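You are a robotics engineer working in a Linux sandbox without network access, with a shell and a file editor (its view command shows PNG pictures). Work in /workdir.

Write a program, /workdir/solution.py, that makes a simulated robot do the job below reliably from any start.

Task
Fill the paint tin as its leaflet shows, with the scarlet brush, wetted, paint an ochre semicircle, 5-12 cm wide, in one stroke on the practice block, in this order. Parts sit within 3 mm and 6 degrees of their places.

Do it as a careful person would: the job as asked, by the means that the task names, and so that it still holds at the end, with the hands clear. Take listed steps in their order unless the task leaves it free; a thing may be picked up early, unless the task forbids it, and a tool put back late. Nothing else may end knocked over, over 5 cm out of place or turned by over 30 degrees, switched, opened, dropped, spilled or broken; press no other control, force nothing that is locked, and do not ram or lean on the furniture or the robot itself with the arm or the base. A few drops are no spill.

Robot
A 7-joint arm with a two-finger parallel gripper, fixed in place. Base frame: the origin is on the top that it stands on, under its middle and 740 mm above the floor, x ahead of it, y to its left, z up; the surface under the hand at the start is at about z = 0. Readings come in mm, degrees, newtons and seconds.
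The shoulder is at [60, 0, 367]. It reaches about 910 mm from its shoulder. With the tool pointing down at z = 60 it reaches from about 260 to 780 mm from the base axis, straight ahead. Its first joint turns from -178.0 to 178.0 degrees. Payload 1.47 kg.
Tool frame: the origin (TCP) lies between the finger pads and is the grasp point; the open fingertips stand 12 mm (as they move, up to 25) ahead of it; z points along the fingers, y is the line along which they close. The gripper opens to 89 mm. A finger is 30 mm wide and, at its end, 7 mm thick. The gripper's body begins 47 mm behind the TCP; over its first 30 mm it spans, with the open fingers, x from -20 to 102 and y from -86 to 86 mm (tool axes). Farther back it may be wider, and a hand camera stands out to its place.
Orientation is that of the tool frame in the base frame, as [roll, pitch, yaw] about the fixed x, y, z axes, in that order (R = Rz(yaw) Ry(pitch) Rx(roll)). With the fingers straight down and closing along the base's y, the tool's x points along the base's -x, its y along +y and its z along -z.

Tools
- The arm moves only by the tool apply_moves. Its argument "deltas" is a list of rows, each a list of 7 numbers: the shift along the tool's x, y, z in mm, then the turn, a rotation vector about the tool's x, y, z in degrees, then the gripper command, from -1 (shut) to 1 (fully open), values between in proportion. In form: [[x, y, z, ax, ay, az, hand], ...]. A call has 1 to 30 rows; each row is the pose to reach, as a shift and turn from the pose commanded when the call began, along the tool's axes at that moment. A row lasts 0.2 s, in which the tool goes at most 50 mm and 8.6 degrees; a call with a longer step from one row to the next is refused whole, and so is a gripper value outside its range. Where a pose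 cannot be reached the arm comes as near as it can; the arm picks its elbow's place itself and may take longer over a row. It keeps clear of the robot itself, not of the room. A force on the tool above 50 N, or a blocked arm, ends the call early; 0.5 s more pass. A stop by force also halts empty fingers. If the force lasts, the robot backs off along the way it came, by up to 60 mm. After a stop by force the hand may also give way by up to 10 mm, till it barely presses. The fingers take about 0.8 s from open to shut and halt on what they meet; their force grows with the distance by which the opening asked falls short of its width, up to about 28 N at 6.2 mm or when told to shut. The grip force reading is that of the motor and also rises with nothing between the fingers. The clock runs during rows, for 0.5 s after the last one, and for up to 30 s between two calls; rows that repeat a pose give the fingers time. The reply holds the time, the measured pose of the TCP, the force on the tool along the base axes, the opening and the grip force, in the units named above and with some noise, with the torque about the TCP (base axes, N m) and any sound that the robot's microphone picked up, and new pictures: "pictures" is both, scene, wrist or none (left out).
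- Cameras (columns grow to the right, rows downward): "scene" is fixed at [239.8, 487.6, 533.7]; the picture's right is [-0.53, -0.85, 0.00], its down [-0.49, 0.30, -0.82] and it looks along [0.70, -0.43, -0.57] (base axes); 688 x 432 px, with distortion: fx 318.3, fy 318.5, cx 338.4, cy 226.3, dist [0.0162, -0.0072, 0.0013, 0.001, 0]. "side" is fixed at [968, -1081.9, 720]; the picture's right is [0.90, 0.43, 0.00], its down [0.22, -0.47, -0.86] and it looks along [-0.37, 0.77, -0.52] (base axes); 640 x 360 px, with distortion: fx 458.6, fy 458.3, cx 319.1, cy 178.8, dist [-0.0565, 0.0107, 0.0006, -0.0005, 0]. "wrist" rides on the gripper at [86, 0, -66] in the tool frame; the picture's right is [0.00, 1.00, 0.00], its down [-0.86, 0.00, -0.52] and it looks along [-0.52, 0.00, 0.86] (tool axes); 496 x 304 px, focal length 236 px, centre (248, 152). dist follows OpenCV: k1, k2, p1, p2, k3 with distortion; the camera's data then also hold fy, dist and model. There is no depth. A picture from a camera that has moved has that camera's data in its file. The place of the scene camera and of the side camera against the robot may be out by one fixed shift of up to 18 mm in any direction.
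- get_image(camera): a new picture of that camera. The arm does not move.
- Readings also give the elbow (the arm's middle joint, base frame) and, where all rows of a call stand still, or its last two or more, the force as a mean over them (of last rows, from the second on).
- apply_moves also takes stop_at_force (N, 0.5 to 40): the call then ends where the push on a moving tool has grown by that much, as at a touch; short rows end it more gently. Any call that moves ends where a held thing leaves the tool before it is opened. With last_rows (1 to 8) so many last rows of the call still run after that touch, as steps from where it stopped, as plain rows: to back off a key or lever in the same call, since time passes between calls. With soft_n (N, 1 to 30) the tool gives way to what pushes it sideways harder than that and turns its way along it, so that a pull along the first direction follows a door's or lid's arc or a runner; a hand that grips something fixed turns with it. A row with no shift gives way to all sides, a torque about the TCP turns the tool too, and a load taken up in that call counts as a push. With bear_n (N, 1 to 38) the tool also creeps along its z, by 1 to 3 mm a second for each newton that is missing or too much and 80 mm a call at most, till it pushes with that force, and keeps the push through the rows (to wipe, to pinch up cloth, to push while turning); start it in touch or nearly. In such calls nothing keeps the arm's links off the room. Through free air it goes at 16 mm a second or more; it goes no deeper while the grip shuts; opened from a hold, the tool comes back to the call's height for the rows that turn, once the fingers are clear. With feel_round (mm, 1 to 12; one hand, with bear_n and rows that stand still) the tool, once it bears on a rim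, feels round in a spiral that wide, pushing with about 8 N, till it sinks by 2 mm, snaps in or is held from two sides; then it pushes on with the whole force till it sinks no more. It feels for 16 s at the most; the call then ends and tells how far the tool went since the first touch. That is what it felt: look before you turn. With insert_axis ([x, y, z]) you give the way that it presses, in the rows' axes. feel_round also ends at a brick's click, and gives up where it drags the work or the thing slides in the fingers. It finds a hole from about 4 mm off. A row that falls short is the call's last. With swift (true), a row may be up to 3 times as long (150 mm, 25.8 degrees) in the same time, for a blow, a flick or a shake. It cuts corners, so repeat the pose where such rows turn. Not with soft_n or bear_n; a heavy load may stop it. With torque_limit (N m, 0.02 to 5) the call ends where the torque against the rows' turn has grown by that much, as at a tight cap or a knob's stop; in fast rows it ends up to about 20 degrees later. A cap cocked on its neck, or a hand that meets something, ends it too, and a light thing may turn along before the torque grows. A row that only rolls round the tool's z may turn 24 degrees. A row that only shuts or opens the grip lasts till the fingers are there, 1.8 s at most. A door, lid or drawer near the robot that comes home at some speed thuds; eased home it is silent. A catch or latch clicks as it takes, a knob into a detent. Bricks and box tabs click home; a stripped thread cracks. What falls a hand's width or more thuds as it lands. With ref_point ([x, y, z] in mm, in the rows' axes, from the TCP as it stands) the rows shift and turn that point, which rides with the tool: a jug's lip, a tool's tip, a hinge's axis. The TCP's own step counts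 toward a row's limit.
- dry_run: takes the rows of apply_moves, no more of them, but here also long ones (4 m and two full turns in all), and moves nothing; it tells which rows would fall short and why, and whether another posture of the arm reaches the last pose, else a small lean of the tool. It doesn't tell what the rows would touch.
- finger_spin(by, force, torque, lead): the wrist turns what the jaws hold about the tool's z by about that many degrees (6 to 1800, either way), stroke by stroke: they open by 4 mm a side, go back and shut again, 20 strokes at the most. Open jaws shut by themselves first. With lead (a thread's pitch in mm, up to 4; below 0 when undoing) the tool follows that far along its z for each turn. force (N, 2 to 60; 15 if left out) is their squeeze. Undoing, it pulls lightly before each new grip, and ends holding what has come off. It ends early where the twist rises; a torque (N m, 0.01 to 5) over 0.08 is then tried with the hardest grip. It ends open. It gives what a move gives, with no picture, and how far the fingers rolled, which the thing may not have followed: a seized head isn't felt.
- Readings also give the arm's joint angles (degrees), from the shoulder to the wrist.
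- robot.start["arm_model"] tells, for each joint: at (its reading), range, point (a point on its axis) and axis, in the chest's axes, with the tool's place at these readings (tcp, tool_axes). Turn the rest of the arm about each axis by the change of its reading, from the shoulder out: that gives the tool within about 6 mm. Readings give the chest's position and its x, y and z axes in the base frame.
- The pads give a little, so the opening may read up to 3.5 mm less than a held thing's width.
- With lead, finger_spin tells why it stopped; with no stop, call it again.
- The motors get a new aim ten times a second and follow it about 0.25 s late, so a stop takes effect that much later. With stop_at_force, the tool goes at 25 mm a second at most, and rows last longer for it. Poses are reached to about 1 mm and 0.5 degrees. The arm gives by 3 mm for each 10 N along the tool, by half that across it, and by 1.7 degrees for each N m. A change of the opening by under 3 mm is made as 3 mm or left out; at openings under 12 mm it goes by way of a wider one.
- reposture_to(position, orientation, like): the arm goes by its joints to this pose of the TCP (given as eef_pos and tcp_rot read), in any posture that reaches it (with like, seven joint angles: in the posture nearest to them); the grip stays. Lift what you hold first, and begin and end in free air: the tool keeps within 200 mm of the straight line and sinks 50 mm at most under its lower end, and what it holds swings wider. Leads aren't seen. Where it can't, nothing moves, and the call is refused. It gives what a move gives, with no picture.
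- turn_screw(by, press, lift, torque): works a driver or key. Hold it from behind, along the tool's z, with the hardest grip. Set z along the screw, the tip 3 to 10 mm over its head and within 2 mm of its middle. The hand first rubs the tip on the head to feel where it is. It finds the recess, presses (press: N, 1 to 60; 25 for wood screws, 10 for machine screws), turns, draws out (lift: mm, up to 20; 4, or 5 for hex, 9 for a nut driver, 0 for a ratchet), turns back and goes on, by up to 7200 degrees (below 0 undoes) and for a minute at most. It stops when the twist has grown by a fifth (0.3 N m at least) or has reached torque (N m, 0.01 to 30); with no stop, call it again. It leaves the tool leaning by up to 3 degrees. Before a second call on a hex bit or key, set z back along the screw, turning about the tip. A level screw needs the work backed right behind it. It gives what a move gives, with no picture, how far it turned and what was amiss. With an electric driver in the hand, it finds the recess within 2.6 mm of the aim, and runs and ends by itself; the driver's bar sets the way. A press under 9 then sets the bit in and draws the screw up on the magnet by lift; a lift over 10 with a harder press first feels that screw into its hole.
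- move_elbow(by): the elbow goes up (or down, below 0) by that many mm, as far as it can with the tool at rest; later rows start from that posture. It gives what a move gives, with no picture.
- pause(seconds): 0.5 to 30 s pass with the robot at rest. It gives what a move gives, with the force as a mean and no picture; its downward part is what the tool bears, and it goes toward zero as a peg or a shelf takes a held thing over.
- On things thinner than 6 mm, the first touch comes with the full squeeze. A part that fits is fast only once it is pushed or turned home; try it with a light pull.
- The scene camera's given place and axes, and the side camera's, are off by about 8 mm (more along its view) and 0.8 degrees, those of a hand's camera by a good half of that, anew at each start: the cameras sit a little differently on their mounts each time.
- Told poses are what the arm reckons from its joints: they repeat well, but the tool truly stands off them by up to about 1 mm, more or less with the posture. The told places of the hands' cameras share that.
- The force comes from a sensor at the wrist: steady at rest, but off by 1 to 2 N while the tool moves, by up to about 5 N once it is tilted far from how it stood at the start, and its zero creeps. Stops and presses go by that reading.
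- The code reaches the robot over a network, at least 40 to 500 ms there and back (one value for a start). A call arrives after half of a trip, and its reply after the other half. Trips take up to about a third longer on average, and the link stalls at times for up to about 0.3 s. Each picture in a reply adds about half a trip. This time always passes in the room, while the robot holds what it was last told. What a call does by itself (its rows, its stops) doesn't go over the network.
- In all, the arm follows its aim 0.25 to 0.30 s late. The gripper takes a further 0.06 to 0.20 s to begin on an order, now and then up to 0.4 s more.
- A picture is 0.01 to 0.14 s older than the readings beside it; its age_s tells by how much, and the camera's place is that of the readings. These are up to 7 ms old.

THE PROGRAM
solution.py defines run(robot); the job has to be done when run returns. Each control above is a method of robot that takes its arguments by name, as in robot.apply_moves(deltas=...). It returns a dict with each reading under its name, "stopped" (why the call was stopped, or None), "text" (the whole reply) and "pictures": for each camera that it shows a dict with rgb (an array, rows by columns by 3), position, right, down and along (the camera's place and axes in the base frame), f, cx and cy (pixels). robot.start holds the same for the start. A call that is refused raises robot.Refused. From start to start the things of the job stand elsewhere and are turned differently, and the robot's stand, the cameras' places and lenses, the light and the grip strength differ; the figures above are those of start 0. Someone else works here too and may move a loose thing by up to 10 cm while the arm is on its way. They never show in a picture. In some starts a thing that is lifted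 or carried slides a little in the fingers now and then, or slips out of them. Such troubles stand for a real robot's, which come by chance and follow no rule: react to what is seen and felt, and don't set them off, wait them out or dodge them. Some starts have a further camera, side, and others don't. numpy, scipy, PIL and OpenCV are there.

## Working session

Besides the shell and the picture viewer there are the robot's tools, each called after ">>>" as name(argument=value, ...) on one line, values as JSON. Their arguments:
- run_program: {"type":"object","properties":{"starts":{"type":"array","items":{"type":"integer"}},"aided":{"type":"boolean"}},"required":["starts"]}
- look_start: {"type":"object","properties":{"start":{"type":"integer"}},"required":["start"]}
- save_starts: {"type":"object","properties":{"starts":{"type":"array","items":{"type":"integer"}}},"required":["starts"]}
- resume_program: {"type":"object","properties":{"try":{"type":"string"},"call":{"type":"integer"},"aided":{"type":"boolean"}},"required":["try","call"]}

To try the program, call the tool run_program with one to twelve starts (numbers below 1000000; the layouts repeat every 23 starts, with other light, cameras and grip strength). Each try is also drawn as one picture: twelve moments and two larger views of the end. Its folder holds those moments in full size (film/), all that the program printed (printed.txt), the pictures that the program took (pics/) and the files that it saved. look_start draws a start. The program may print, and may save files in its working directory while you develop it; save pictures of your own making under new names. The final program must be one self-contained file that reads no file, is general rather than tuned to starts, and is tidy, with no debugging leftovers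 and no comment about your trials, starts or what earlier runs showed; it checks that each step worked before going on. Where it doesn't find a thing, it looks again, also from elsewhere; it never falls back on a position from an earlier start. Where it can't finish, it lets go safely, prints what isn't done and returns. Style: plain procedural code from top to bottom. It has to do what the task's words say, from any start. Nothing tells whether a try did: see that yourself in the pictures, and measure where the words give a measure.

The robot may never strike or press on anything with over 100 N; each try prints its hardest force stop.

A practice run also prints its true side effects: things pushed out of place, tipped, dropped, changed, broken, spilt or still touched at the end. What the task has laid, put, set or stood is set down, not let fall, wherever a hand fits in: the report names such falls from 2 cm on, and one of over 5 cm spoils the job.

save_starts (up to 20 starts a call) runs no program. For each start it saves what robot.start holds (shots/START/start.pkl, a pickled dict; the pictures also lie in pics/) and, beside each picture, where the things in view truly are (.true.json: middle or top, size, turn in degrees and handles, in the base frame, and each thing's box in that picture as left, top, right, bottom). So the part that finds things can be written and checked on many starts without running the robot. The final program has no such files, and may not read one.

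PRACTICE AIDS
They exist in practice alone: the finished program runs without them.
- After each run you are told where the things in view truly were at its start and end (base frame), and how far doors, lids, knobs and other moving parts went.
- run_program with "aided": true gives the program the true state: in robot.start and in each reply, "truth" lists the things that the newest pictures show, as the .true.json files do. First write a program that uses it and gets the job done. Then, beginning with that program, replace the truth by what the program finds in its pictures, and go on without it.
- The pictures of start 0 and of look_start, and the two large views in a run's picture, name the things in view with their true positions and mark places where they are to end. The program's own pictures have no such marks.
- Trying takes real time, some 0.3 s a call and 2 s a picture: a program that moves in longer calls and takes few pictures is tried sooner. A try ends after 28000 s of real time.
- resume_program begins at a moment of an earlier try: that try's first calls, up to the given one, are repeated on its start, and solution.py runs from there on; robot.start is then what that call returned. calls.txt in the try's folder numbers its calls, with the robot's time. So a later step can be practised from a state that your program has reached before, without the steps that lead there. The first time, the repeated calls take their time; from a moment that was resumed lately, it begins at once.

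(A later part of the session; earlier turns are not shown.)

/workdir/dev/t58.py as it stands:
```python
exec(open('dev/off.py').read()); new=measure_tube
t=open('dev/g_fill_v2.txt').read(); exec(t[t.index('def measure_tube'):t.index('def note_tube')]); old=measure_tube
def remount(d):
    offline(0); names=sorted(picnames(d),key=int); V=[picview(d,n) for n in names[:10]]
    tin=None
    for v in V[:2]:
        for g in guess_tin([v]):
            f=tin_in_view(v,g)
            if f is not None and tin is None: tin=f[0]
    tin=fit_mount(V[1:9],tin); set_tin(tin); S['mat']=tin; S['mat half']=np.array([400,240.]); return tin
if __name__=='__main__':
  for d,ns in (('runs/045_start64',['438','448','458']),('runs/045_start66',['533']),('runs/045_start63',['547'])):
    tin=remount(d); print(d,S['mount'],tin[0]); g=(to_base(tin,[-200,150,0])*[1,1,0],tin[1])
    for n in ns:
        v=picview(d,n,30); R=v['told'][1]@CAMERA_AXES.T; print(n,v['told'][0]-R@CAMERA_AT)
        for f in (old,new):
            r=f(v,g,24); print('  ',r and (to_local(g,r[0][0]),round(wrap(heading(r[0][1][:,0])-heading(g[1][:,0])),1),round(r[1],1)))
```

>>> run_program(starts=[530,531,532,533,534,535,536,537,538,539,540,541])

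```text
start 530: the program ran to its end; ended at 918 s after 485 calls; force stops 0; side effects: none; picture: runs/111_start530/film.png
truly, at the start (base frame, mm): studio paint tin middle [490.0, 230.0, 17.0], turned 0.0 degrees; lemon yellow whole pan middle [285.0, 69.0, 6.0], turned 3.0 degrees; yellow ochre whole pan middle [175.0, 28.0, 6.0], turned -94.0 degrees; orange whole pan middle [516.0, 447.0, 18.0], turned -37.0 degrees; cadmium red whole pan middle [254.0, 426.0, 18.0], turned -70.0 degrees; rose whole pan middle [158.0, 193.0, 18.0], turned 166.0 degrees; violet whole pan middle [276.0, 250.0, 18.0], turned -150.0 degrees; cobalt blue whole pan middle [190.0, 420.0, 18.0], turned -53.0 degrees; turquoise whole pan middle [224.0, 256.0, 18.0], turned 140.0 degrees; sap green whole pan middle [363.0, 257.0, 18.0], turned 170.0 degrees; burnt umber whole pan middle [191.0, 138.0, 14.0], turned 6.0 degrees; lamp black whole pan middle [509.0, 129.0, 12.0], turned -28.0 degrees; chinese white whole pan middle [373.0, 408.0, 18.0], turned 90.0 degrees; travel brush tube middle [290.0, 380.0, 24.0], turned 0.0 degrees; scarlet brush middle [765.0, 320.0, 27.0], turned 180.0 degrees; practice block middle [695.0, 220.0, 16.0], turned 0.0 degrees
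truly, at the end (base frame, mm): studio paint tin middle [490.0, 230.0, 17.0], turned 0.0 degrees; lemon yellow whole pan middle [431.0, 267.0, 22.0], turned 180.0 degrees; yellow ochre whole pan middle [454.0, 266.0, 22.0], turned 180.0 degrees; orange whole pan middle [478.0, 266.0, 22.0], turned 180.0 degrees; cadmium red whole pan middle [502.0, 266.0, 22.0], turned 180.0 degrees; rose whole pan middle [525.0, 266.0, 22.0], turned 180.0 degrees; violet whole pan middle [549.0, 266.0, 22.0], turned 180.0 degrees; cobalt blue whole pan middle [430.0, 220.0, 22.0], turned 0.0 degrees; turquoise whole pan middle [454.0, 220.0, 22.0], turned -180.0 degrees; sap green whole pan middle [478.0, 221.0, 22.0], turned 180.0 degrees; burnt umber whole pan middle [502.0, 220.0, 22.0], turned 0.0 degrees; lamp black whole pan middle [526.0, 220.0, 22.0], turned -180.0 degrees; chinese white whole pan middle [549.0, 220.0, 22.0], turned 0.0 degrees; travel brush tube middle [489.0, 184.0, 20.0], turned 0.0 degrees; scarlet brush middle [766.0, 318.0, 27.0], turned -179.0 degrees; practice block middle [695.0, 220.0, 16.0], turned 0.0 degrees
Trying again: the fingers did not shut on the thing
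Trying again: the fingers met something on the way down
The tin is filled and the semicircle is painted.

start 531: the program ran to its end; ended at 1123 s after 531 calls; force stops 0; side effects: none; picture: runs/111_start531/film.png
truly, at the start (base frame, mm): studio paint tin middle [490.0, 230.0, 17.0], turned 0.0 degrees; lemon yellow whole pan middle [389.0, 127.0, 6.0], turned 126.0 degrees; yellow ochre whole pan middle [165.0, 206.0, 18.0], turned 116.0 degrees; orange whole pan middle [450.0, 475.0, 13.0], turned -22.0 degrees; cadmium red whole pan middle [193.0, 417.0, 18.0], turned 153.0 degrees; rose whole pan middle [169.0, 153.0, 18.0], turned -171.0 degrees; violet whole pan middle [568.0, 135.0, 13.0], turned 155.0 degrees; cobalt blue whole pan middle [245.0, 424.0, 18.0], turned -46.0 degrees; turquoise whole pan middle [119.0, 257.0, 18.0], turned -43.0 degrees; sap green whole pan middle [236.0, 217.0, 18.0], turned 142.0 degrees; burnt umber whole pan middle [297.0, 122.0, 10.0], turned 122.0 degrees; lamp black whole pan middle [235.0, 134.0, 13.0], turned 141.0 degrees; chinese white whole pan middle [367.0, 345.0, 18.0], turned -120.0 degrees; travel brush tube middle [290.0, 380.0, 24.0], turned 0.0 degrees; scarlet brush middle [765.0, 320.0, 27.0], turned 180.0 degrees; practice block middle [695.0, 220.0, 16.0], turned 0.0 degrees
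truly, at the end (base frame, mm): studio paint tin middle [488.0, 230.0, 17.0], turned 0.0 degrees; lemon yellow whole pan middle [428.0, 266.0, 22.0], turned 0.0 degrees; yellow ochre whole pan middle [452.0, 266.0, 22.0], turned 0.0 degrees; orange whole pan middle [476.0, 265.0, 22.0], turned 180.0 degrees; cadmium red whole pan middle [499.0, 266.0, 22.0], turned 0.0 degrees; rose whole pan middle [523.0, 266.0, 22.0], turned -180.0 degrees; violet whole pan middle [547.0, 266.0, 22.0], turned 0.0 degrees; cobalt blue whole pan middle [429.0, 220.0, 22.0], turned 180.0 degrees; turquoise whole pan middle [452.0, 219.0, 22.0], turned 0.0 degrees; sap green whole pan middle [475.0, 220.0, 22.0], turned 180.0 degrees; burnt umber whole pan middle [499.0, 220.0, 22.0], turned 0.0 degrees; lamp black whole pan middle [523.0, 219.0, 22.0], turned 180.0 degrees; chinese white whole pan middle [547.0, 220.0, 22.0], turned -180.0 degrees; travel brush tube middle [489.0, 184.0, 20.0], turned 0.0 degrees; scarlet brush middle [765.0, 318.0, 27.0], turned -178.0 degrees; practice block middle [695.0, 220.0, 16.0], turned 0.0 degrees
The tin is filled and the semicircle is painted.

start 532: the program ran to its end; ended at 946 s after 460 calls; force stops 0; side effects: none; picture: runs/111_start532/film.png
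truly, at the start (base frame, mm): studio paint tin middle [230.0, 360.0, 17.0], turned -90.0 degrees; lemon yellow whole pan middle [247.0, 553.0, 18.0], turned 79.0 degrees; yellow ochre whole pan middle [129.0, 636.0, 11.0], turned 50.0 degrees; orange whole pan middle [454.0, 579.0, 18.0], turned 126.0 degrees; cadmium red whole pan middle [281.0, 724.0, 18.0], turned -98.0 degrees; rose whole pan middle [63.0, 560.0, 6.0], turned 177.0 degrees; violet whole pan middle [200.0, 514.0, 18.0], turned 165.0 degrees; cobalt blue whole pan middle [331.0, 706.0, 18.0], turned 2.0 degrees; turquoise whole pan middle [222.0, 743.0, 18.0], turned -116.0 degrees; sap green whole pan middle [150.0, 493.0, 18.0], turned -147.0 degrees; burnt umber whole pan middle [200.0, 678.0, 18.0], turned 47.0 degrees; lamp black whole pan middle [127.0, 692.0, 6.0], turned 170.0 degrees; chinese white whole pan middle [469.0, 382.0, 16.0], turned -119.0 degrees; travel brush tube middle [380.0, 560.0, 24.0], turned -90.0 degrees; scarlet brush middle [320.0, 85.0, 27.0], turned 90.0 degrees; practice block middle [220.0, 155.0, 16.0], turned -90.0 degrees
truly, at the end (base frame, mm): studio paint tin middle [230.0, 360.0, 17.0], turned -90.0 degrees; lemon yellow whole pan middle [265.0, 420.0, 22.0], turned 90.0 degrees; yellow ochre whole pan middle [265.0, 396.0, 22.0], turned -90.0 degrees; orange whole pan middle [265.0, 371.0, 22.0], turned 90.0 degrees; cadmium red whole pan middle [265.0, 348.0, 22.0], turned 90.0 degrees; rose whole pan middle [265.0, 324.0, 22.0], turned 90.0 degrees; violet whole pan middle [265.0, 301.0, 22.0], turned 90.0 degrees; cobalt blue whole pan middle [220.0, 419.0, 22.0], turned 90.0 degrees; turquoise whole pan middle [219.0, 396.0, 22.0], turned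 -90.0 degrees; sap green whole pan middle [219.0, 372.0, 22.0], turned -90.0 degrees; burnt umber whole pan middle [219.0, 348.0, 22.0], turned 91.0 degrees; lamp black whole pan middle [219.0, 324.0, 22.0], turned -90.0 degrees; chinese white whole pan middle [219.0, 300.0, 22.0], turned 90.0 degrees; travel brush tube middle [184.0, 360.0, 20.0], turned -90.0 degrees; scarlet brush middle [319.0, 86.0, 27.0], turned 91.0 degrees; practice block middle [220.0, 155.0, 16.0], turned -90.0 degrees
The tin is filled and the semicircle is painted.

start 533: the program ran to its end; ended at 1036 s after 499 calls; force stops 0; side effects: none; picture: runs/111_start533/film.png
truly, at the start (base frame, mm): studio paint tin middle [227.0, 415.0, 17.0], turned -91.0 degrees; lemon yellow whole pan middle [150.0, 785.0, 18.0], turned 30.0 degrees; yellow ochre whole pan middle [213.0, 551.0, 18.0], turned 108.0 degrees; orange whole pan middle [431.0, 302.0, 18.0], turned -9.0 degrees; cadmium red whole pan middle [276.0, 562.0, 18.0], turned 91.0 degrees; rose whole pan middle [148.0, 558.0, 18.0], turned 40.0 degrees; violet whole pan middle [253.0, 784.0, 18.0], turned -153.0 degrees; cobalt blue whole pan middle [416.0, 664.0, 18.0], turned 106.0 degrees; turquoise whole pan middle [130.0, 707.0, 10.0], turned 166.0 degrees; sap green whole pan middle [245.0, 687.0, 18.0], turned 178.0 degrees; burnt umber whole pan middle [224.0, 600.0, 18.0], turned -64.0 degrees; lamp black whole pan middle [131.0, 502.0, 12.0], turned -51.0 degrees; chinese white whole pan middle [447.0, 559.0, 18.0], turned -12.0 degrees; travel brush tube middle [380.0, 613.0, 24.0], turned -91.0 degrees; scarlet brush middle [313.0, 139.0, 27.0], turned 89.0 degrees; practice block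 middle [214.0, 210.0, 16.0], turned -91.0 degrees
truly, at the end (base frame, mm): studio paint tin middle [227.0, 414.0, 17.0], turned -91.0 degrees; lemon yellow whole pan middle [263.0, 473.0, 22.0], turned 89.0 degrees; yellow ochre whole pan middle [263.0, 449.0, 22.0], turned 89.0 degrees; orange whole pan middle [262.0, 425.0, 22.0], turned 89.0 degrees; cadmium red whole pan middle [263.0, 401.0, 22.0], turned -91.0 degrees; rose whole pan middle [262.0, 377.0, 22.0], turned -91.0 degrees; violet whole pan middle [262.0, 353.0, 22.0], turned -91.0 degrees; cobalt blue whole pan middle [217.0, 473.0, 22.0], turned 89.0 degrees; turquoise whole pan middle [217.0, 450.0, 22.0], turned 89.0 degrees; sap green whole pan middle [216.0, 426.0, 22.0], turned -91.0 degrees; burnt umber whole pan middle [216.0, 402.0, 22.0], turned 89.0 degrees; lamp black whole pan middle [216.0, 378.0, 22.0], turned 89.0 degrees; chinese white whole pan middle [216.0, 354.0, 22.0], turned 89.0 degrees; travel brush tube middle [181.0, 414.0, 20.0], turned -91.0 degrees; scarlet brush middle [312.0, 138.0, 27.0], turned 90.0 degrees; practice block middle [214.0, 210.0, 16.0], turned -91.0 degrees
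The tin is filled and the semicircle is painted.

start 534: the program ran to its end; ended at 1300 s after 629 calls; force stops 0; side effects: none; picture: runs/111_start534/film.png
truly, at the start (base frame, mm): studio paint tin middle [230.0, 360.0, 17.0], turned -90.0 degrees; lemon yellow whole pan middle [251.0, 739.0, 18.0], turned 38.0 degrees; yellow ochre whole pan middle [154.0, 731.0, 18.0], turned 0.0 degrees; orange whole pan middle [469.0, 553.0, 16.0], turned -110.0 degrees; cadmium red whole pan middle [377.0, 730.0, 18.0], turned -1.0 degrees; rose whole pan middle [242.0, 632.0, 18.0], turned -14.0 degrees; violet whole pan middle [259.0, 516.0, 18.0], turned -14.0 degrees; cobalt blue whole pan middle [330.0, 724.0, 18.0], turned 67.0 degrees; turquoise whole pan middle [131.0, 684.0, 6.0], turned 175.0 degrees; sap green whole pan middle [129.0, 611.0, 12.0], turned 66.0 degrees; burnt umber whole pan middle [104.0, 542.0, 6.0], turned -125.0 degrees; lamp black whole pan middle [135.0, 415.0, 13.0], turned -83.0 degrees; chinese white whole pan middle [405.0, 475.0, 18.0], turned -86.0 degrees; travel brush tube middle [380.0, 560.0, 24.0], turned -90.0 degrees; scarlet brush middle [320.0, 85.0, 27.0], turned 90.0 degrees; practice block middle [220.0, 155.0, 16.0], turned -90.0 degrees
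truly, at the end (base frame, mm): studio paint tin middle [230.0, 360.0, 17.0], turned -90.0 degrees; lemon yellow whole pan middle [266.0, 420.0, 22.0], turned 90.0 degrees; yellow ochre whole pan middle [265.0, 396.0, 22.0], turned -90.0 degrees; orange whole pan middle [266.0, 373.0, 22.0], turned -90.0 degrees; cadmium red whole pan middle [266.0, 348.0, 22.0], turned -90.0 degrees; rose whole pan middle [266.0, 325.0, 22.0], turned -90.0 degrees; violet whole pan middle [266.0, 301.0, 22.0], turned -90.0 degrees; cobalt blue whole pan middle [220.0, 420.0, 22.0], turned 90.0 degrees; turquoise whole pan middle [220.0, 396.0, 22.0], turned -90.0 degrees; sap green whole pan middle [220.0, 373.0, 22.0], turned 90.0 degrees; burnt umber whole pan middle [219.0, 348.0, 22.0], turned 90.0 degrees; lamp black whole pan middle [220.0, 325.0, 22.0], turned -90.0 degrees; chinese white whole pan middle [220.0, 300.0, 22.0], turned -90.0 degrees; travel brush tube middle [183.0, 359.0, 20.0], turned -90.0 degrees; scarlet brush middle [320.0, 85.0, 27.0], turned 89.0 degrees; practice block middle [220.0, 155.0, 16.0], turned -90.0 degrees
Trying again: the arm stopped on its way (the held thing left the tool; the commanded pose is now the measured one)
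Trying again: the thing slipped out of the fingers
The tin is filled and the semicircle is painted.

start 535: the program ran to its end; ended at 1180 s after 557 calls; force stops 0; side effects: none; picture: runs/111_start535/film.png
truly, at the start (base frame, mm): studio paint tin middle [429.0, 81.0, 17.0], turned -134.0 degrees; lemon yellow whole pan middle [584.0, 229.0, 18.0], turned 117.0 degrees; yellow ochre whole pan middle [404.0, 208.0, 10.0], turned -54.0 degrees; orange whole pan middle [667.0, 13.0, 18.0], turned -162.0 degrees; cadmium red whole pan middle [766.0, 237.0, 18.0], turned 23.0 degrees; rose whole pan middle [565.0, 276.0, 18.0], turned 74.0 degrees; violet whole pan middle [391.0, 416.0, 6.0], turned -81.0 degrees; cobalt blue whole pan middle [762.0, 127.0, 18.0], turned 119.0 degrees; turquoise whole pan middle [460.0, 274.0, 6.0], turned -47.0 degrees; sap green whole pan middle [522.0, 191.0, 18.0], turned -131.0 degrees; burnt umber whole pan middle [642.0, 351.0, 18.0], turned 94.0 degrees; lamp black whole pan middle [585.0, 323.0, 18.0], turned 103.0 degrees; chinese white whole pan middle [645.0, 138.0, 18.0], turned 146.0 degrees; travel brush tube middle [677.0, 120.0, 24.0], turned -134.0 degrees; scarlet brush middle [303.0, -179.0, 27.0], turned 46.0 degrees; practice block middle [280.0, -59.0, 16.0], turned -134.0 degrees
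truly, at the end (base frame, mm): studio paint tin middle [430.0, 80.0, 17.0], turned -134.0 degrees; lemon yellow whole pan middle [497.0, 98.0, 22.0], turned 46.0 degrees; yellow ochre whole pan middle [481.0, 81.0, 22.0], turned -134.0 degrees; orange whole pan middle [464.0, 64.0, 22.0], turned -134.0 degrees; cadmium red whole pan middle [448.0, 47.0, 22.0], turned -134.0 degrees; rose whole pan middle [430.0, 30.0, 22.0], turned 46.0 degrees; violet whole pan middle [414.0, 12.0, 22.0], turned -134.0 degrees; cobalt blue whole pan middle [464.0, 130.0, 22.0], turned 46.0 degrees; turquoise whole pan middle [448.0, 113.0, 22.0], turned -134.0 degrees; sap green whole pan middle [431.0, 96.0, 22.0], turned -134.0 degrees; burnt umber whole pan middle [414.0, 78.0, 22.0], turned -134.0 degrees; lamp black whole pan middle [398.0, 61.0, 22.0], turned 46.0 degrees; chinese white whole pan middle [381.0, 44.0, 22.0], turned 46.0 degrees; travel brush tube middle [396.0, 111.0, 20.0], turned -134.0 degrees; scarlet brush middle [302.0, -181.0, 27.0], turned 46.0 degrees; practice block middle [280.0, -59.0, 16.0], turned -134.0 degrees
Trying again: the thing slipped out of the fingers
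The tin is filled and the semicircle is painted.

start 536: the program ran to its end; ended at 1165 s after 590 calls; force stops 0; side effects: none; picture: runs/111_start536/film.png
truly, at the start (base frame, mm): studio paint tin middle [490.0, 230.0, 17.0], turned 0.0 degrees; lemon yellow whole pan middle [270.0, 94.0, 6.0], turned 146.0 degrees; yellow ochre whole pan middle [231.0, 245.0, 18.0], turned -6.0 degrees; orange whole pan middle [550.0, 456.0, 18.0], turned 172.0 degrees; cadmium red whole pan middle [99.0, 302.0, 18.0], turned -133.0 degrees; rose whole pan middle [130.0, 235.0, 18.0], turned -179.0 degrees; violet whole pan middle [328.0, 232.0, 18.0], turned -49.0 degrees; cobalt blue whole pan middle [124.0, 383.0, 18.0], turned 116.0 degrees; turquoise whole pan middle [208.0, 159.0, 18.0], turned -116.0 degrees; sap green whole pan middle [394.0, 128.0, 6.0], turned -166.0 degrees; burnt umber whole pan middle [181.0, 6.0, 6.0], turned 122.0 degrees; lamp black whole pan middle [346.0, 129.0, 6.0], turned -112.0 degrees; chinese white whole pan middle [278.0, 474.0, 13.0], turned 1.0 degrees; travel brush tube middle [290.0, 380.0, 24.0], turned 0.0 degrees; scarlet brush middle [765.0, 320.0, 27.0], turned 180.0 degrees; practice block middle [695.0, 220.0, 16.0], turned 0.0 degrees
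truly, at the end (base frame, mm): studio paint tin middle [490.0, 230.0, 17.0], turned 0.0 degrees; lemon yellow whole pan middle [430.0, 266.0, 22.0], turned -1.0 degrees; yellow ochre whole pan middle [454.0, 266.0, 22.0], turned 0.0 degrees; orange whole pan middle [478.0, 266.0, 22.0], turned 180.0 degrees; cadmium red whole pan middle [502.0, 265.0, 22.0], turned 0.0 degrees; rose whole pan middle [526.0, 266.0, 22.0], turned 0.0 degrees; violet whole pan middle [550.0, 265.0, 22.0], turned 1.0 degrees; cobalt blue whole pan middle [430.0, 220.0, 22.0], turned 179.0 degrees; turquoise whole pan middle [454.0, 220.0, 22.0], turned 180.0 degrees; sap green whole pan middle [478.0, 220.0, 22.0], turned 0.0 degrees; burnt umber whole pan middle [502.0, 219.0, 22.0], turned -180.0 degrees; lamp black whole pan middle [525.0, 220.0, 22.0], turned 180.0 degrees; chinese white whole pan middle [549.0, 219.0, 22.0], turned 180.0 degrees; travel brush tube middle [490.0, 185.0, 20.0], turned 0.0 degrees; scarlet brush middle [768.0, 319.0, 27.0], turned 177.0 degrees; practice block middle [695.0, 220.0, 16.0], turned 0.0 degrees
The tin is filled and the semicircle is painted.

start 537: the program ran to its end; ended at 935 s after 477 calls; force stops 0; side effects: none; picture: runs/111_start537/film.png
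truly, at the start (base frame, mm): studio paint tin middle [423.0, 85.0, 17.0], turned -136.0 degrees; lemon yellow whole pan middle [437.0, 427.0, 6.0], turned 162.0 degrees; yellow ochre whole pan middle [674.0, 398.0, 18.0], turned 101.0 degrees; orange whole pan middle [648.0, 163.0, 18.0], turned 66.0 degrees; cadmium red whole pan middle [753.0, 227.0, 18.0], turned 7.0 degrees; rose whole pan middle [427.0, 368.0, 6.0], turned 51.0 degrees; violet whole pan middle [225.0, 142.0, 6.0], turned 143.0 degrees; cobalt blue whole pan middle [677.0, 250.0, 18.0], turned 151.0 degrees; turquoise whole pan middle [643.0, 350.0, 18.0], turned -146.0 degrees; sap green whole pan middle [414.0, 218.0, 6.0], turned 54.0 degrees; burnt umber whole pan middle [494.0, 468.0, 6.0], turned -148.0 degrees; lamp black whole pan middle [712.0, 347.0, 18.0], turned -98.0 degrees; chinese white whole pan middle [515.0, -120.0, 18.0], turned 88.0 degrees; travel brush tube middle [671.0, 116.0, 24.0], turned -136.0 degrees; scarlet brush middle [288.0, -171.0, 27.0], turned 44.0 degrees; practice block middle [269.0, -51.0, 16.0], turned -136.0 degrees
truly, at the end (base frame, mm): studio paint tin middle [421.0, 84.0, 17.0], turned -136.0 degrees; lemon yellow whole pan middle [488.0, 100.0, 22.0], turned 44.0 degrees; yellow ochre whole pan middle [472.0, 83.0, 22.0], turned -136.0 degrees; orange whole pan middle [455.0, 67.0, 22.0], turned 44.0 degrees; cadmium red whole pan middle [437.0, 50.0, 22.0], turned -136.0 degrees; rose whole pan middle [420.0, 34.0, 22.0], turned -136.0 degrees; violet whole pan middle [404.0, 16.0, 22.0], turned 44.0 degrees; cobalt blue whole pan middle [457.0, 134.0, 22.0], turned -136.0 degrees; turquoise whole pan middle [440.0, 117.0, 22.0],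 turned -136.0 degrees; sap green whole pan middle [422.0, 100.0, 22.0], turned 44.0 degrees; burnt umber whole pan middle [406.0, 83.0, 22.0], turned 44.0 degrees; lamp black whole pan middle [388.0, 66.0, 22.0], turned 44.0 degrees; chinese white whole pan middle [371.0, 50.0, 22.0], turned 44.0 degrees; travel brush tube middle [389.0, 116.0, 21.0], turned -136.0 degrees; scarlet brush middle [288.0, -170.0, 27.0], turned 45.0 degrees; practice block middle [269.0, -51.0, 16.0], turned -136.0 degrees
The tin is filled and the semicircle is painted.

start 538: the program ran to its end; ended at 875 s after 427 calls; force stops 0; side effects: none; picture: runs/111_start538/film.png
truly, at the start (base frame, mm): studio paint tin middle [230.0, 310.0, 17.0], turned -90.0 degrees; lemon yellow whole pan middle [154.0, 492.0, 18.0], turned -86.0 degrees; yellow ochre whole pan middle [205.0, 689.0, 18.0], turned -49.0 degrees; orange whole pan middle [452.0, 306.0, 18.0], turned -17.0 degrees; cadmium red whole pan middle [343.0, 601.0, 18.0], turned -24.0 degrees; rose whole pan middle [131.0, 641.0, 12.0], turned -126.0 degrees; violet whole pan middle [251.0, 442.0, 18.0], turned -94.0 degrees; cobalt blue whole pan middle [301.0, 680.0, 18.0], turned -172.0 degrees; turquoise whole pan middle [86.0, 504.0, 6.0], turned -45.0 degrees; sap green whole pan middle [219.0, 524.0, 18.0], turned -82.0 degrees; burnt umber whole pan middle [256.0, 672.0, 18.0], turned 4.0 degrees; lamp black whole pan middle [245.0, 608.0, 18.0], turned -112.0 degrees; chinese white whole pan middle [429.0, 519.0, 18.0], turned -16.0 degrees; travel brush tube middle [380.0, 510.0, 24.0], turned -90.0 degrees; scarlet brush middle [320.0, 35.0, 27.0], turned 90.0 degrees; practice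 block middle [220.0, 105.0, 16.0], turned -90.0 degrees
truly, at the end (base frame, mm): studio paint tin middle [230.0, 310.0, 17.0], turned -90.0 degrees; lemon yellow whole pan middle [265.0, 370.0, 22.0], turned -90.0 degrees; yellow ochre whole pan middle [266.0, 346.0, 22.0], turned -90.0 degrees; orange whole pan middle [265.0, 322.0, 22.0], turned -90.0 degrees; cadmium red whole pan middle [265.0, 299.0, 22.0], turned 90.0 degrees; rose whole pan middle [265.0, 275.0, 22.0], turned -90.0 degrees; violet whole pan middle [265.0, 250.0, 22.0], turned 91.0 degrees; cobalt blue whole pan middle [219.0, 369.0, 22.0], turned 90.0 degrees; turquoise whole pan middle [219.0, 345.0, 22.0], turned -90.0 degrees; sap green whole pan middle [219.0, 322.0, 22.0], turned -90.0 degrees; burnt umber whole pan middle [219.0, 299.0, 22.0], turned 90.0 degrees; lamp black whole pan middle [219.0, 274.0, 22.0], turned 90.0 degrees; chinese white whole pan middle [219.0, 250.0, 22.0], turned -90.0 degrees; travel brush tube middle [184.0, 310.0, 21.0], turned -90.0 degrees; scarlet brush middle [319.0, 35.0, 27.0], turned 92.0 degrees; practice block middle [220.0, 105.0, 16.0], turned -90.0 degrees
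The tin is filled and the semicircle is painted.

start 539: the program ran to its end; ended at 1090 s after 504 calls; force stops 0; side effects: none; picture: runs/111_start539/film.png
truly, at the start (base frame, mm): studio paint tin middle [469.0, 195.0, 17.0], turned -136.0 degrees; lemon yellow whole pan middle [662.0, 419.0, 18.0], turned -168.0 degrees; yellow ochre whole pan middle [511.0, 460.0, 6.0], turned -31.0 degrees; orange whole pan middle [644.0, 164.0, 18.0], turned -49.0 degrees; cadmium red whole pan middle [718.0, 300.0, 18.0], turned -71.0 degrees; rose whole pan middle [550.0, 397.0, 15.0], turned 32.0 degrees; violet whole pan middle [398.0, 261.0, 12.0], turned 72.0 degrees; cobalt blue whole pan middle [805.0, 321.0, 18.0], turned -1.0 degrees; turquoise whole pan middle [555.0, 297.0, 18.0], turned 31.0 degrees; sap green whole pan middle [712.0, 456.0, 18.0], turned -3.0 degrees; burnt umber whole pan middle [575.0, 339.0, 18.0], turned -90.0 degrees; lamp black whole pan middle [509.0, 327.0, 18.0], turned -25.0 degrees; chinese white whole pan middle [731.0, 145.0, 18.0], turned -174.0 degrees; travel brush tube middle [718.0, 225.0, 24.0], turned -136.0 degrees; scarlet brush middle [332.0, -60.0, 27.0], turned 44.0 degrees; practice block middle [314.0, 61.0, 16.0], turned -136.0 degrees
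truly, at the end (base frame, mm): studio paint tin middle [468.0, 195.0, 17.0], turned -136.0 degrees; lemon yellow whole pan middle [536.0, 210.0, 22.0], turned 44.0 degrees; yellow ochre whole pan middle [519.0, 194.0, 22.0], turned -136.0 degrees; orange whole pan middle [501.0, 177.0, 22.0], turned 44.0 degrees; cadmium red whole pan middle [485.0, 162.0, 22.0], turned 44.0 degrees; rose whole pan middle [467.0, 145.0, 22.0], turned -137.0 degrees; violet whole pan middle [450.0, 128.0, 22.0], turned 44.0 degrees; cobalt blue whole pan middle [504.0, 244.0, 22.0], turned 44.0 degrees; turquoise whole pan middle [487.0, 227.0, 22.0], turned 43.0 degrees; sap green whole pan middle [470.0, 211.0, 22.0], turned -137.0 degrees; burnt umber whole pan middle [452.0, 194.0, 22.0], turned 43.0 degrees; lamp black whole pan middle [435.0, 178.0, 22.0], turned -137.0 degrees; chinese white whole pan middle [418.0, 162.0, 22.0], turned 44.0 degrees; travel brush tube middle [437.0, 229.0, 20.0], turned -136.0 degrees; scarlet brush middle [333.0, -58.0, 27.0], turned 44.0 degrees; practice block middle [314.0, 61.0, 16.0], turned -136.0 degrees
Trying again: the fingers did not shut on the thing
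The tin is filled and the semicircle is painted.

start 540: the program ran to its end; ended at 1185 s after 531 calls; force stops 0; side effects: none; picture: runs/111_start540/film.png
truly, at the start (base frame, mm): studio paint tin middle [417.0, 92.0, 17.0], turned -135.0 degrees; lemon yellow whole pan middle [700.0, 358.0, 18.0], turned -97.0 degrees; yellow ochre whole pan middle [581.0, 257.0, 18.0], turned -102.0 degrees; orange whole pan middle [629.0, 47.0, 18.0], turned 128.0 degrees; cadmium red whole pan middle [770.0, 216.0, 18.0], turned 165.0 degrees; rose whole pan middle [475.0, 283.0, 12.0], turned 43.0 degrees; violet whole pan middle [229.0, 120.0, 6.0], turned -113.0 degrees; cobalt blue whole pan middle [716.0, 201.0, 18.0], turned -3.0 degrees; turquoise whole pan middle [676.0, 310.0, 18.0], turned -144.0 degrees; sap green whole pan middle [484.0, 417.0, 6.0], turned -18.0 degrees; burnt umber whole pan middle [413.0, 372.0, 6.0], turned -114.0 degrees; lamp black whole pan middle [665.0, 404.0, 18.0], turned -69.0 degrees; chinese white whole pan middle [629.0, 138.0, 18.0], turned -40.0 degrees; travel brush tube middle [665.0, 127.0, 24.0], turned -135.0 degrees; scarlet brush middle [286.0, -166.0, 27.0], turned 45.0 degrees; practice block middle [265.0, -46.0, 16.0], turned -135.0 degrees
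truly, at the end (base frame, mm): studio paint tin middle [417.0, 92.0, 17.0], turned -135.0 degrees; lemon yellow whole pan middle [485.0, 108.0, 22.0], turned 45.0 degrees; yellow ochre whole pan middle [468.0, 91.0, 22.0], turned -135.0 degrees; orange whole pan middle [452.0, 75.0, 22.0], turned -135.0 degrees; cadmium red whole pan middle [435.0, 57.0, 22.0], turned 45.0 degrees; rose whole pan middle [418.0, 41.0, 22.0], turned 45.0 degrees; violet whole pan middle [401.0, 24.0, 22.0], turned -135.0 degrees; cobalt blue whole pan middle [453.0, 141.0, 22.0], turned 45.0 degrees; turquoise whole pan middle [436.0, 124.0, 22.0], turned -135.0 degrees; sap green whole pan middle [419.0, 107.0, 22.0], turned 45.0 degrees; burnt umber whole pan middle [402.0, 90.0, 22.0], turned 45.0 degrees; lamp black whole pan middle [386.0, 74.0, 22.0], turned -135.0 degrees; chinese white whole pan middle [368.0, 56.0, 22.0], turned 45.0 degrees; travel brush tube middle [385.0, 124.0, 20.0], turned -135.0 degrees; scarlet brush middle [288.0, -165.0, 27.0], turned 44.0 degrees; practice block middle [265.0, -46.0, 16.0], turned -135.0 degrees
Trying again: the arm stopped on its way (the held thing left the tool; the commanded pose is now the measured one)
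Trying again: the pan did not show as it was
The tin is filled and the semicircle is painted.

start 541: the program ran to its end; ended at 902 s after 421 calls; force stops 0; side effects: none; picture: runs/111_start541/film.png
truly, at the start (base frame, mm): studio paint tin middle [509.0, -184.0, 17.0], turned -45.0 degrees; lemon yellow whole pan middle [315.0, -36.0, 18.0], turned 124.0 degrees; yellow ochre whole pan middle [392.0, -32.0, 18.0], turned 62.0 degrees; orange whole pan middle [423.0, 23.0, 18.0], turned 138.0 degrees; cadmium red whole pan middle [450.0, 148.0, 18.0], turned -131.0 degrees; rose whole pan middle [296.0, 51.0, 18.0], turned 26.0 degrees; violet whole pan middle [306.0, -133.0, 10.0], turned -95.0 degrees; cobalt blue whole pan middle [320.0, 136.0, 18.0], turned -96.0 degrees; turquoise whole pan middle [231.0, 35.0, 18.0], turned 149.0 degrees; sap green whole pan middle [190.0, -201.0, 6.0], turned -172.0 degrees; burnt umber whole pan middle [191.0, -137.0, 6.0], turned -119.0 degrees; lamp black whole pan middle [239.0, -167.0, 6.0], turned 177.0 degrees; chinese white whole pan middle [563.0, 51.0, 18.0], turned 113.0 degrees; travel brush tube middle [474.0, 64.0, 24.0], turned -45.0 degrees; scarlet brush middle [767.0, -315.0, 27.0], turned 135.0 degrees; practice block middle [647.0, -336.0, 16.0], turned -45.0 degrees
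truly, at the end (base frame, mm): studio paint tin middle [509.0, -184.0, 17.0], turned -45.0 degrees; lemon yellow whole pan middle [493.0, -116.0, 22.0], turned 135.0 degrees; yellow ochre whole pan middle [509.0, -133.0, 22.0], turned 135.0 degrees; orange whole pan middle [527.0, -150.0, 22.0], turned 135.0 degrees; cadmium red whole pan middle [543.0, -166.0, 22.0], turned 135.0 degrees; rose whole pan middle [560.0, -183.0, 22.0], turned -45.0 degrees; violet whole pan middle [577.0, -200.0, 22.0], turned -45.0 degrees; cobalt blue whole pan middle [460.0, -149.0, 22.0], turned -45.0 degrees; turquoise whole pan middle [477.0, -165.0, 22.0], turned -45.0 degrees; sap green whole pan middle [493.0, -182.0, 22.0], turned -45.0 degrees; burnt umber whole pan middle [510.0, -199.0, 22.0], turned 135.0 degrees; lamp black whole pan middle [527.0, -216.0, 22.0], turned 135.0 degrees; chinese white whole pan middle [545.0, -233.0, 22.0], turned 135.0 degrees; travel brush tube middle [477.0, -216.0, 21.0], turned -45.0 degrees; scarlet brush middle [767.0, -315.0, 27.0], turned 136.0 degrees; practice block middle [647.0, -336.0, 16.0], turned -45.0 degrees
The tin is filled and the semicircle is painted.
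```

```bash
cd /workdir; python3 dev/review.py 111
```

```text
530 figures (w x h mm): [(76.0, 45.0)] rgb [200. 169.  99.]
531 figures (w x h mm): [(77.5, 47.5)] rgb [186. 126.  37.]
532 figures (w x h mm): [(74.5, 48.0)] rgb [180. 147.  74.]
533 figures (w x h mm): [(78.0, 47.5)] rgb [215. 161.  57.]
534 figures (w x h mm): [(76.5, 49.5), (75.5, 49.0)] rgb [176. 126.  41.]
535 figures (w x h mm): [(76.5, 47.0), (76.0, 47.5)] rgb [215. 176.  90.]
536 figures (w x h mm): [(74.5, 45.0), (76.0, 45.0)] rgb [205. 169.  86.]
537 figures (w x h mm): [(77.5, 48.0)] rgb [199. 155.  76.]
538 figures (w x h mm): [(77.0, 49.0)] rgb [162. 118.  38.]
539 figures (w x h mm): [(78.5, 48.0)] rgb [191. 142.  62.]
540 figures (w x h mm): [(78.0, 47.0)] rgb [215. 133.  21.]
541 figures (w x h mm): [(77.5, 46.0)] rgb [222. 174.  72.]
```

View /workdir/v/a.png

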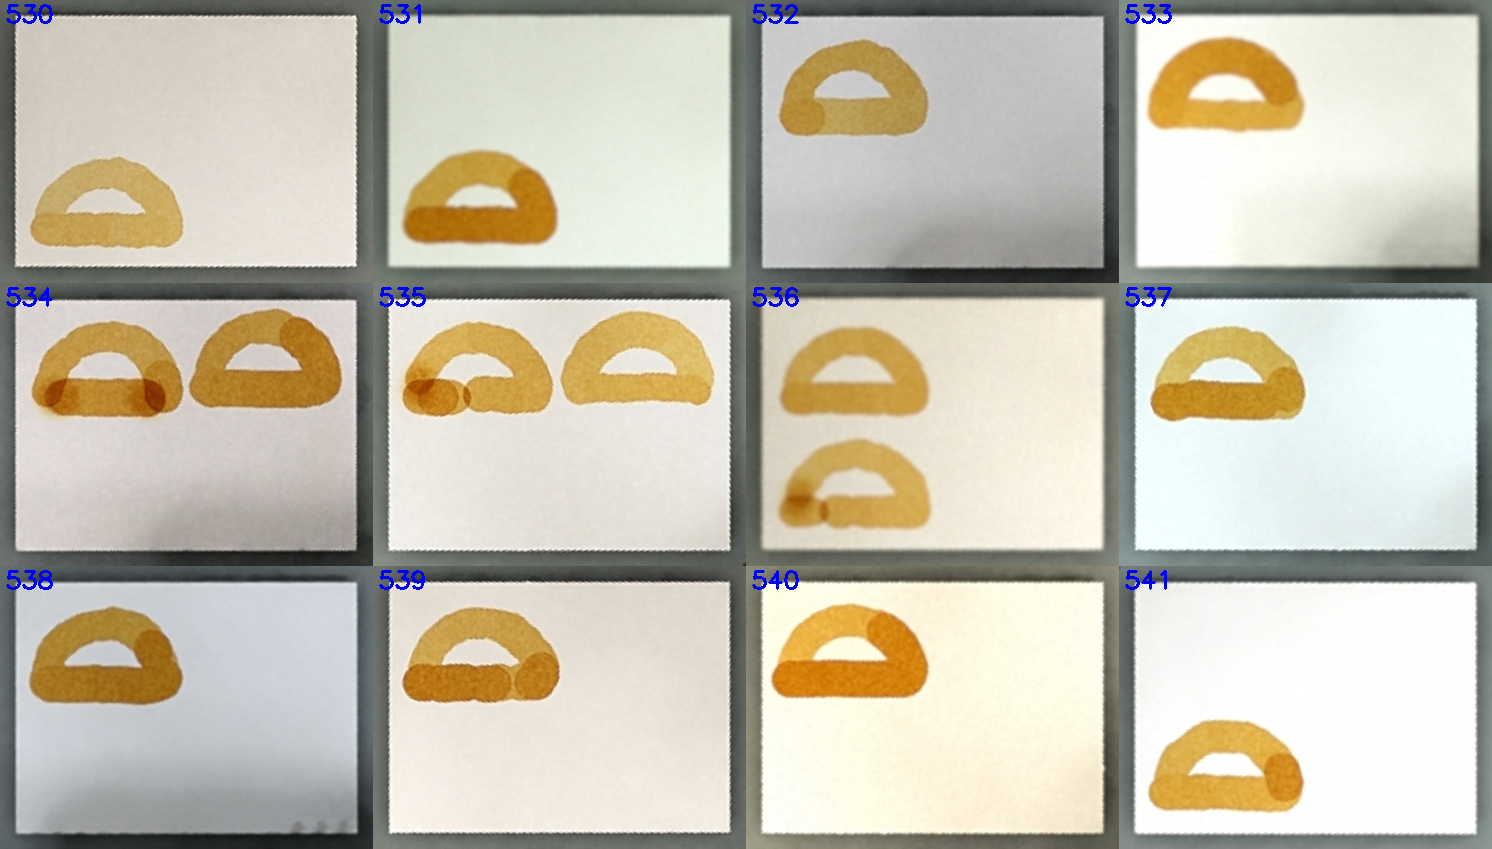

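View /workdir/v/b.png

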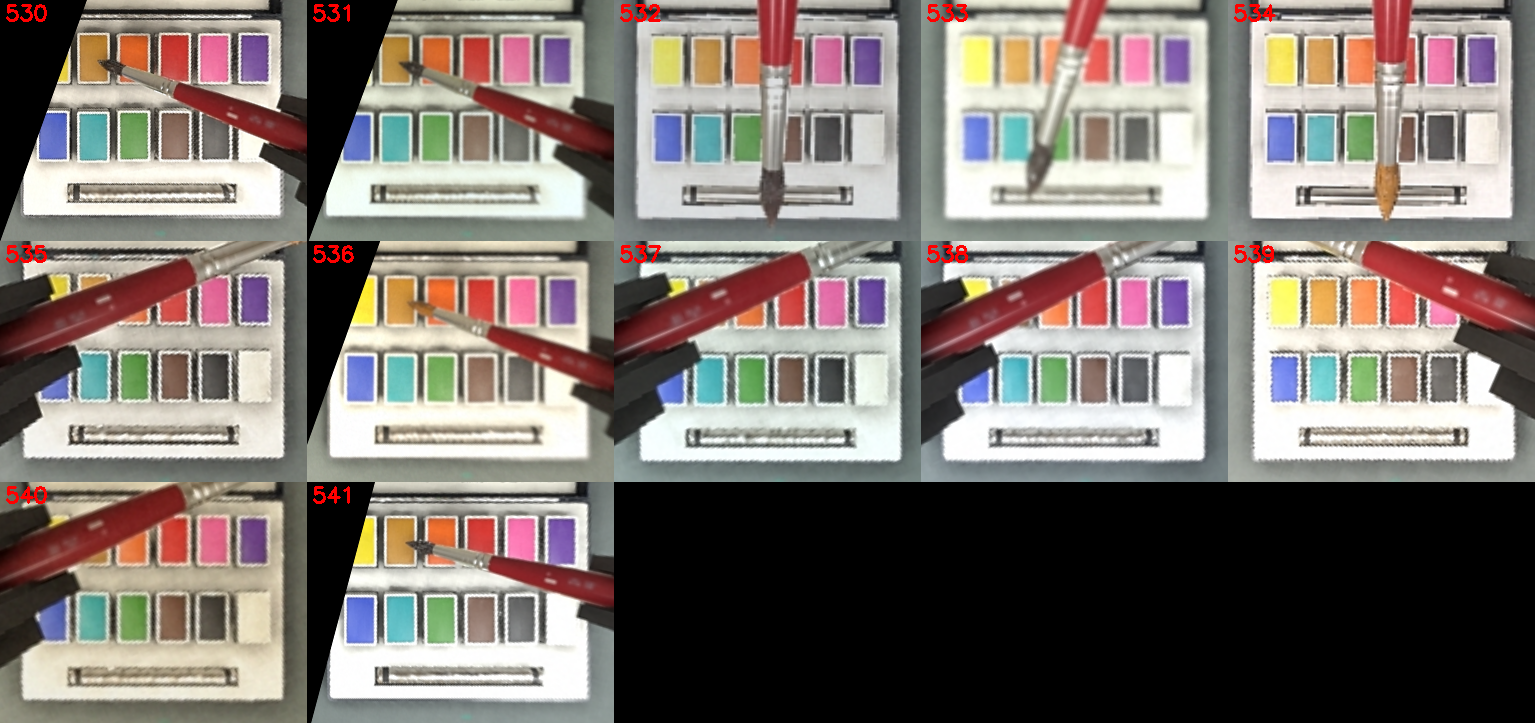

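```bash
cd /workdir; sed -n '/^def brush_tool/,/^def keep_brush/p' solution.py; sed -n '/^def pivoted/,/^def /p' solution.py | head -12; sed -n '/^def carry_to/,/^def /p' solution.py;  sed -n '/^def plan_reach/,/^def /p' solution.py; sed -n '/^def tool_pose/,/^def /p' solution.py; sed -n '/^def command/,/^def /p' solution.py; sed -n '/^def look(/,/^def /p' solution.py; for s in 109_start522 111_start534 111_start535 111_start536; do echo $s; awk '{d=$2-p; p=$2; if($4=="pause")pa=$1; if(pa && $1>pa+12 && $1<pa+32 && d>7 && $4=="apply_moves") print "  stroke call",$1,d}' runs/$s/calls.txt; done; head -2 runs/111_start535/calls.txt; head -3 runs/110_start527/calls.txt
```

```text
def brush_tool(hold, tip, yaw, slope, feed=0.0):
    """The tool's pose with the brush's tip at a point and its handle rising at a slope towards yaw."""
    side, tilt, aside, ahead, lever = hold
    sign = -1 if side else 1
    R = hand_down(yaw + side, tilt + (slope + feed) * sign)
    return tip + about_z(yaw) @ about_y(-slope) @ [lever, 0, 0] + R @ [aside * sign, 0, -ahead], R


def pivoted(hold, feed):
    side, tilt, *pivot = hold
    return side, tilt + feed * (-1 if side else 1), *pivot


def on_brush(hold, along, across=(0,)):
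    """Points of the held brush in the tool's frame, by their distances from its tip and from its axis."""
    return to_local(brush_tool(hold, np.zeros(3), 0, 0), grid_points(along, across, (0,)))


def brush_balls(hold):
    along = np.arange(0, 201, 12.5)
    return np.c_[on_brush(hold, along), np.minimum(along / 3, 5)]


def keep_brush(hold):
def pivoted(hold, feed):
    side, tilt, *pivot = hold
    return side, tilt + feed * (-1 if side else 1), *pivot


def on_brush(hold, along, across=(0,)):
def carry_to(reach):
    if reach is None:
        raise Trouble("the place cannot be reached")
    travel(reach["hover"])
    S["way out"] = reach["tool"][0] + reach["lift"]
    check_hold()


def free_places(clearance):
def plan_reach(p, R, gap, ignore=(), load=None, top=HOVER):
    """How to come down to a pose with the fingers at an opening, or None where the arm cannot."""
    ignore = (*ignore, "clutter")
    q = posture_for(p, R, gap, ignore)
    if q is not None:
        rise = max(top + lowest(R, gap, load) - p[2], 12)
        for way in (UP - R[2, 1] * R[:, 1], -R[:, 2]):
            lift = way * rise / way[2]
            hover = follow_poses(q, [(p + lift * t, R) for t in (0.1, 0.25, 0.5, 0.75, 1)], gap, ignore)
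            if hover is not None and posture_room(hover, gap, (), load) > 2:
                return {"tool": (p, R), "gap": gap, "lift": lift, "hover": hover, "load": load}
    return None


def hover_over(reach):
def tool_pose():
    now = S["now"]
    return np.array(now["eef_pos"], float), Rotation.from_euler("xyz", now["tcp_rot"], degrees=True).as_matrix()


def joints():
def command(name, **arguments):
    try:
        reply = getattr(S["robot"], name)(**arguments)
    except S["robot"].Refused as refusal:
        raise Trouble(f"{name} was refused: {refusal}")
    S["now"] = reply
    return reply


def tool_pose():
def look():
    reply = command("apply_moves", deltas=[[0, 0, 0, 0, 0, 0, S["grip"]]], pictures="wrist")
    return {**hand_view(reply["pictures"]["wrist"], tool_pose(), opening()), "posture": joints()}


def project(view, points, pose=None):
109_start522
  stroke call 438 8.8
111_start534
  stroke call 558 8.6
  stroke call 616 8.7
111_start535
  stroke call 479 8.6
  stroke call 540 8.8
111_start536
  stroke call 518 8.4
  stroke call 574 8.4
1 4.1 s reposture_to
2 6.0 s reposture_to
1 4.2 s reposture_to
2 5.8 s reposture_to
3 6.8 s apply_moves
```

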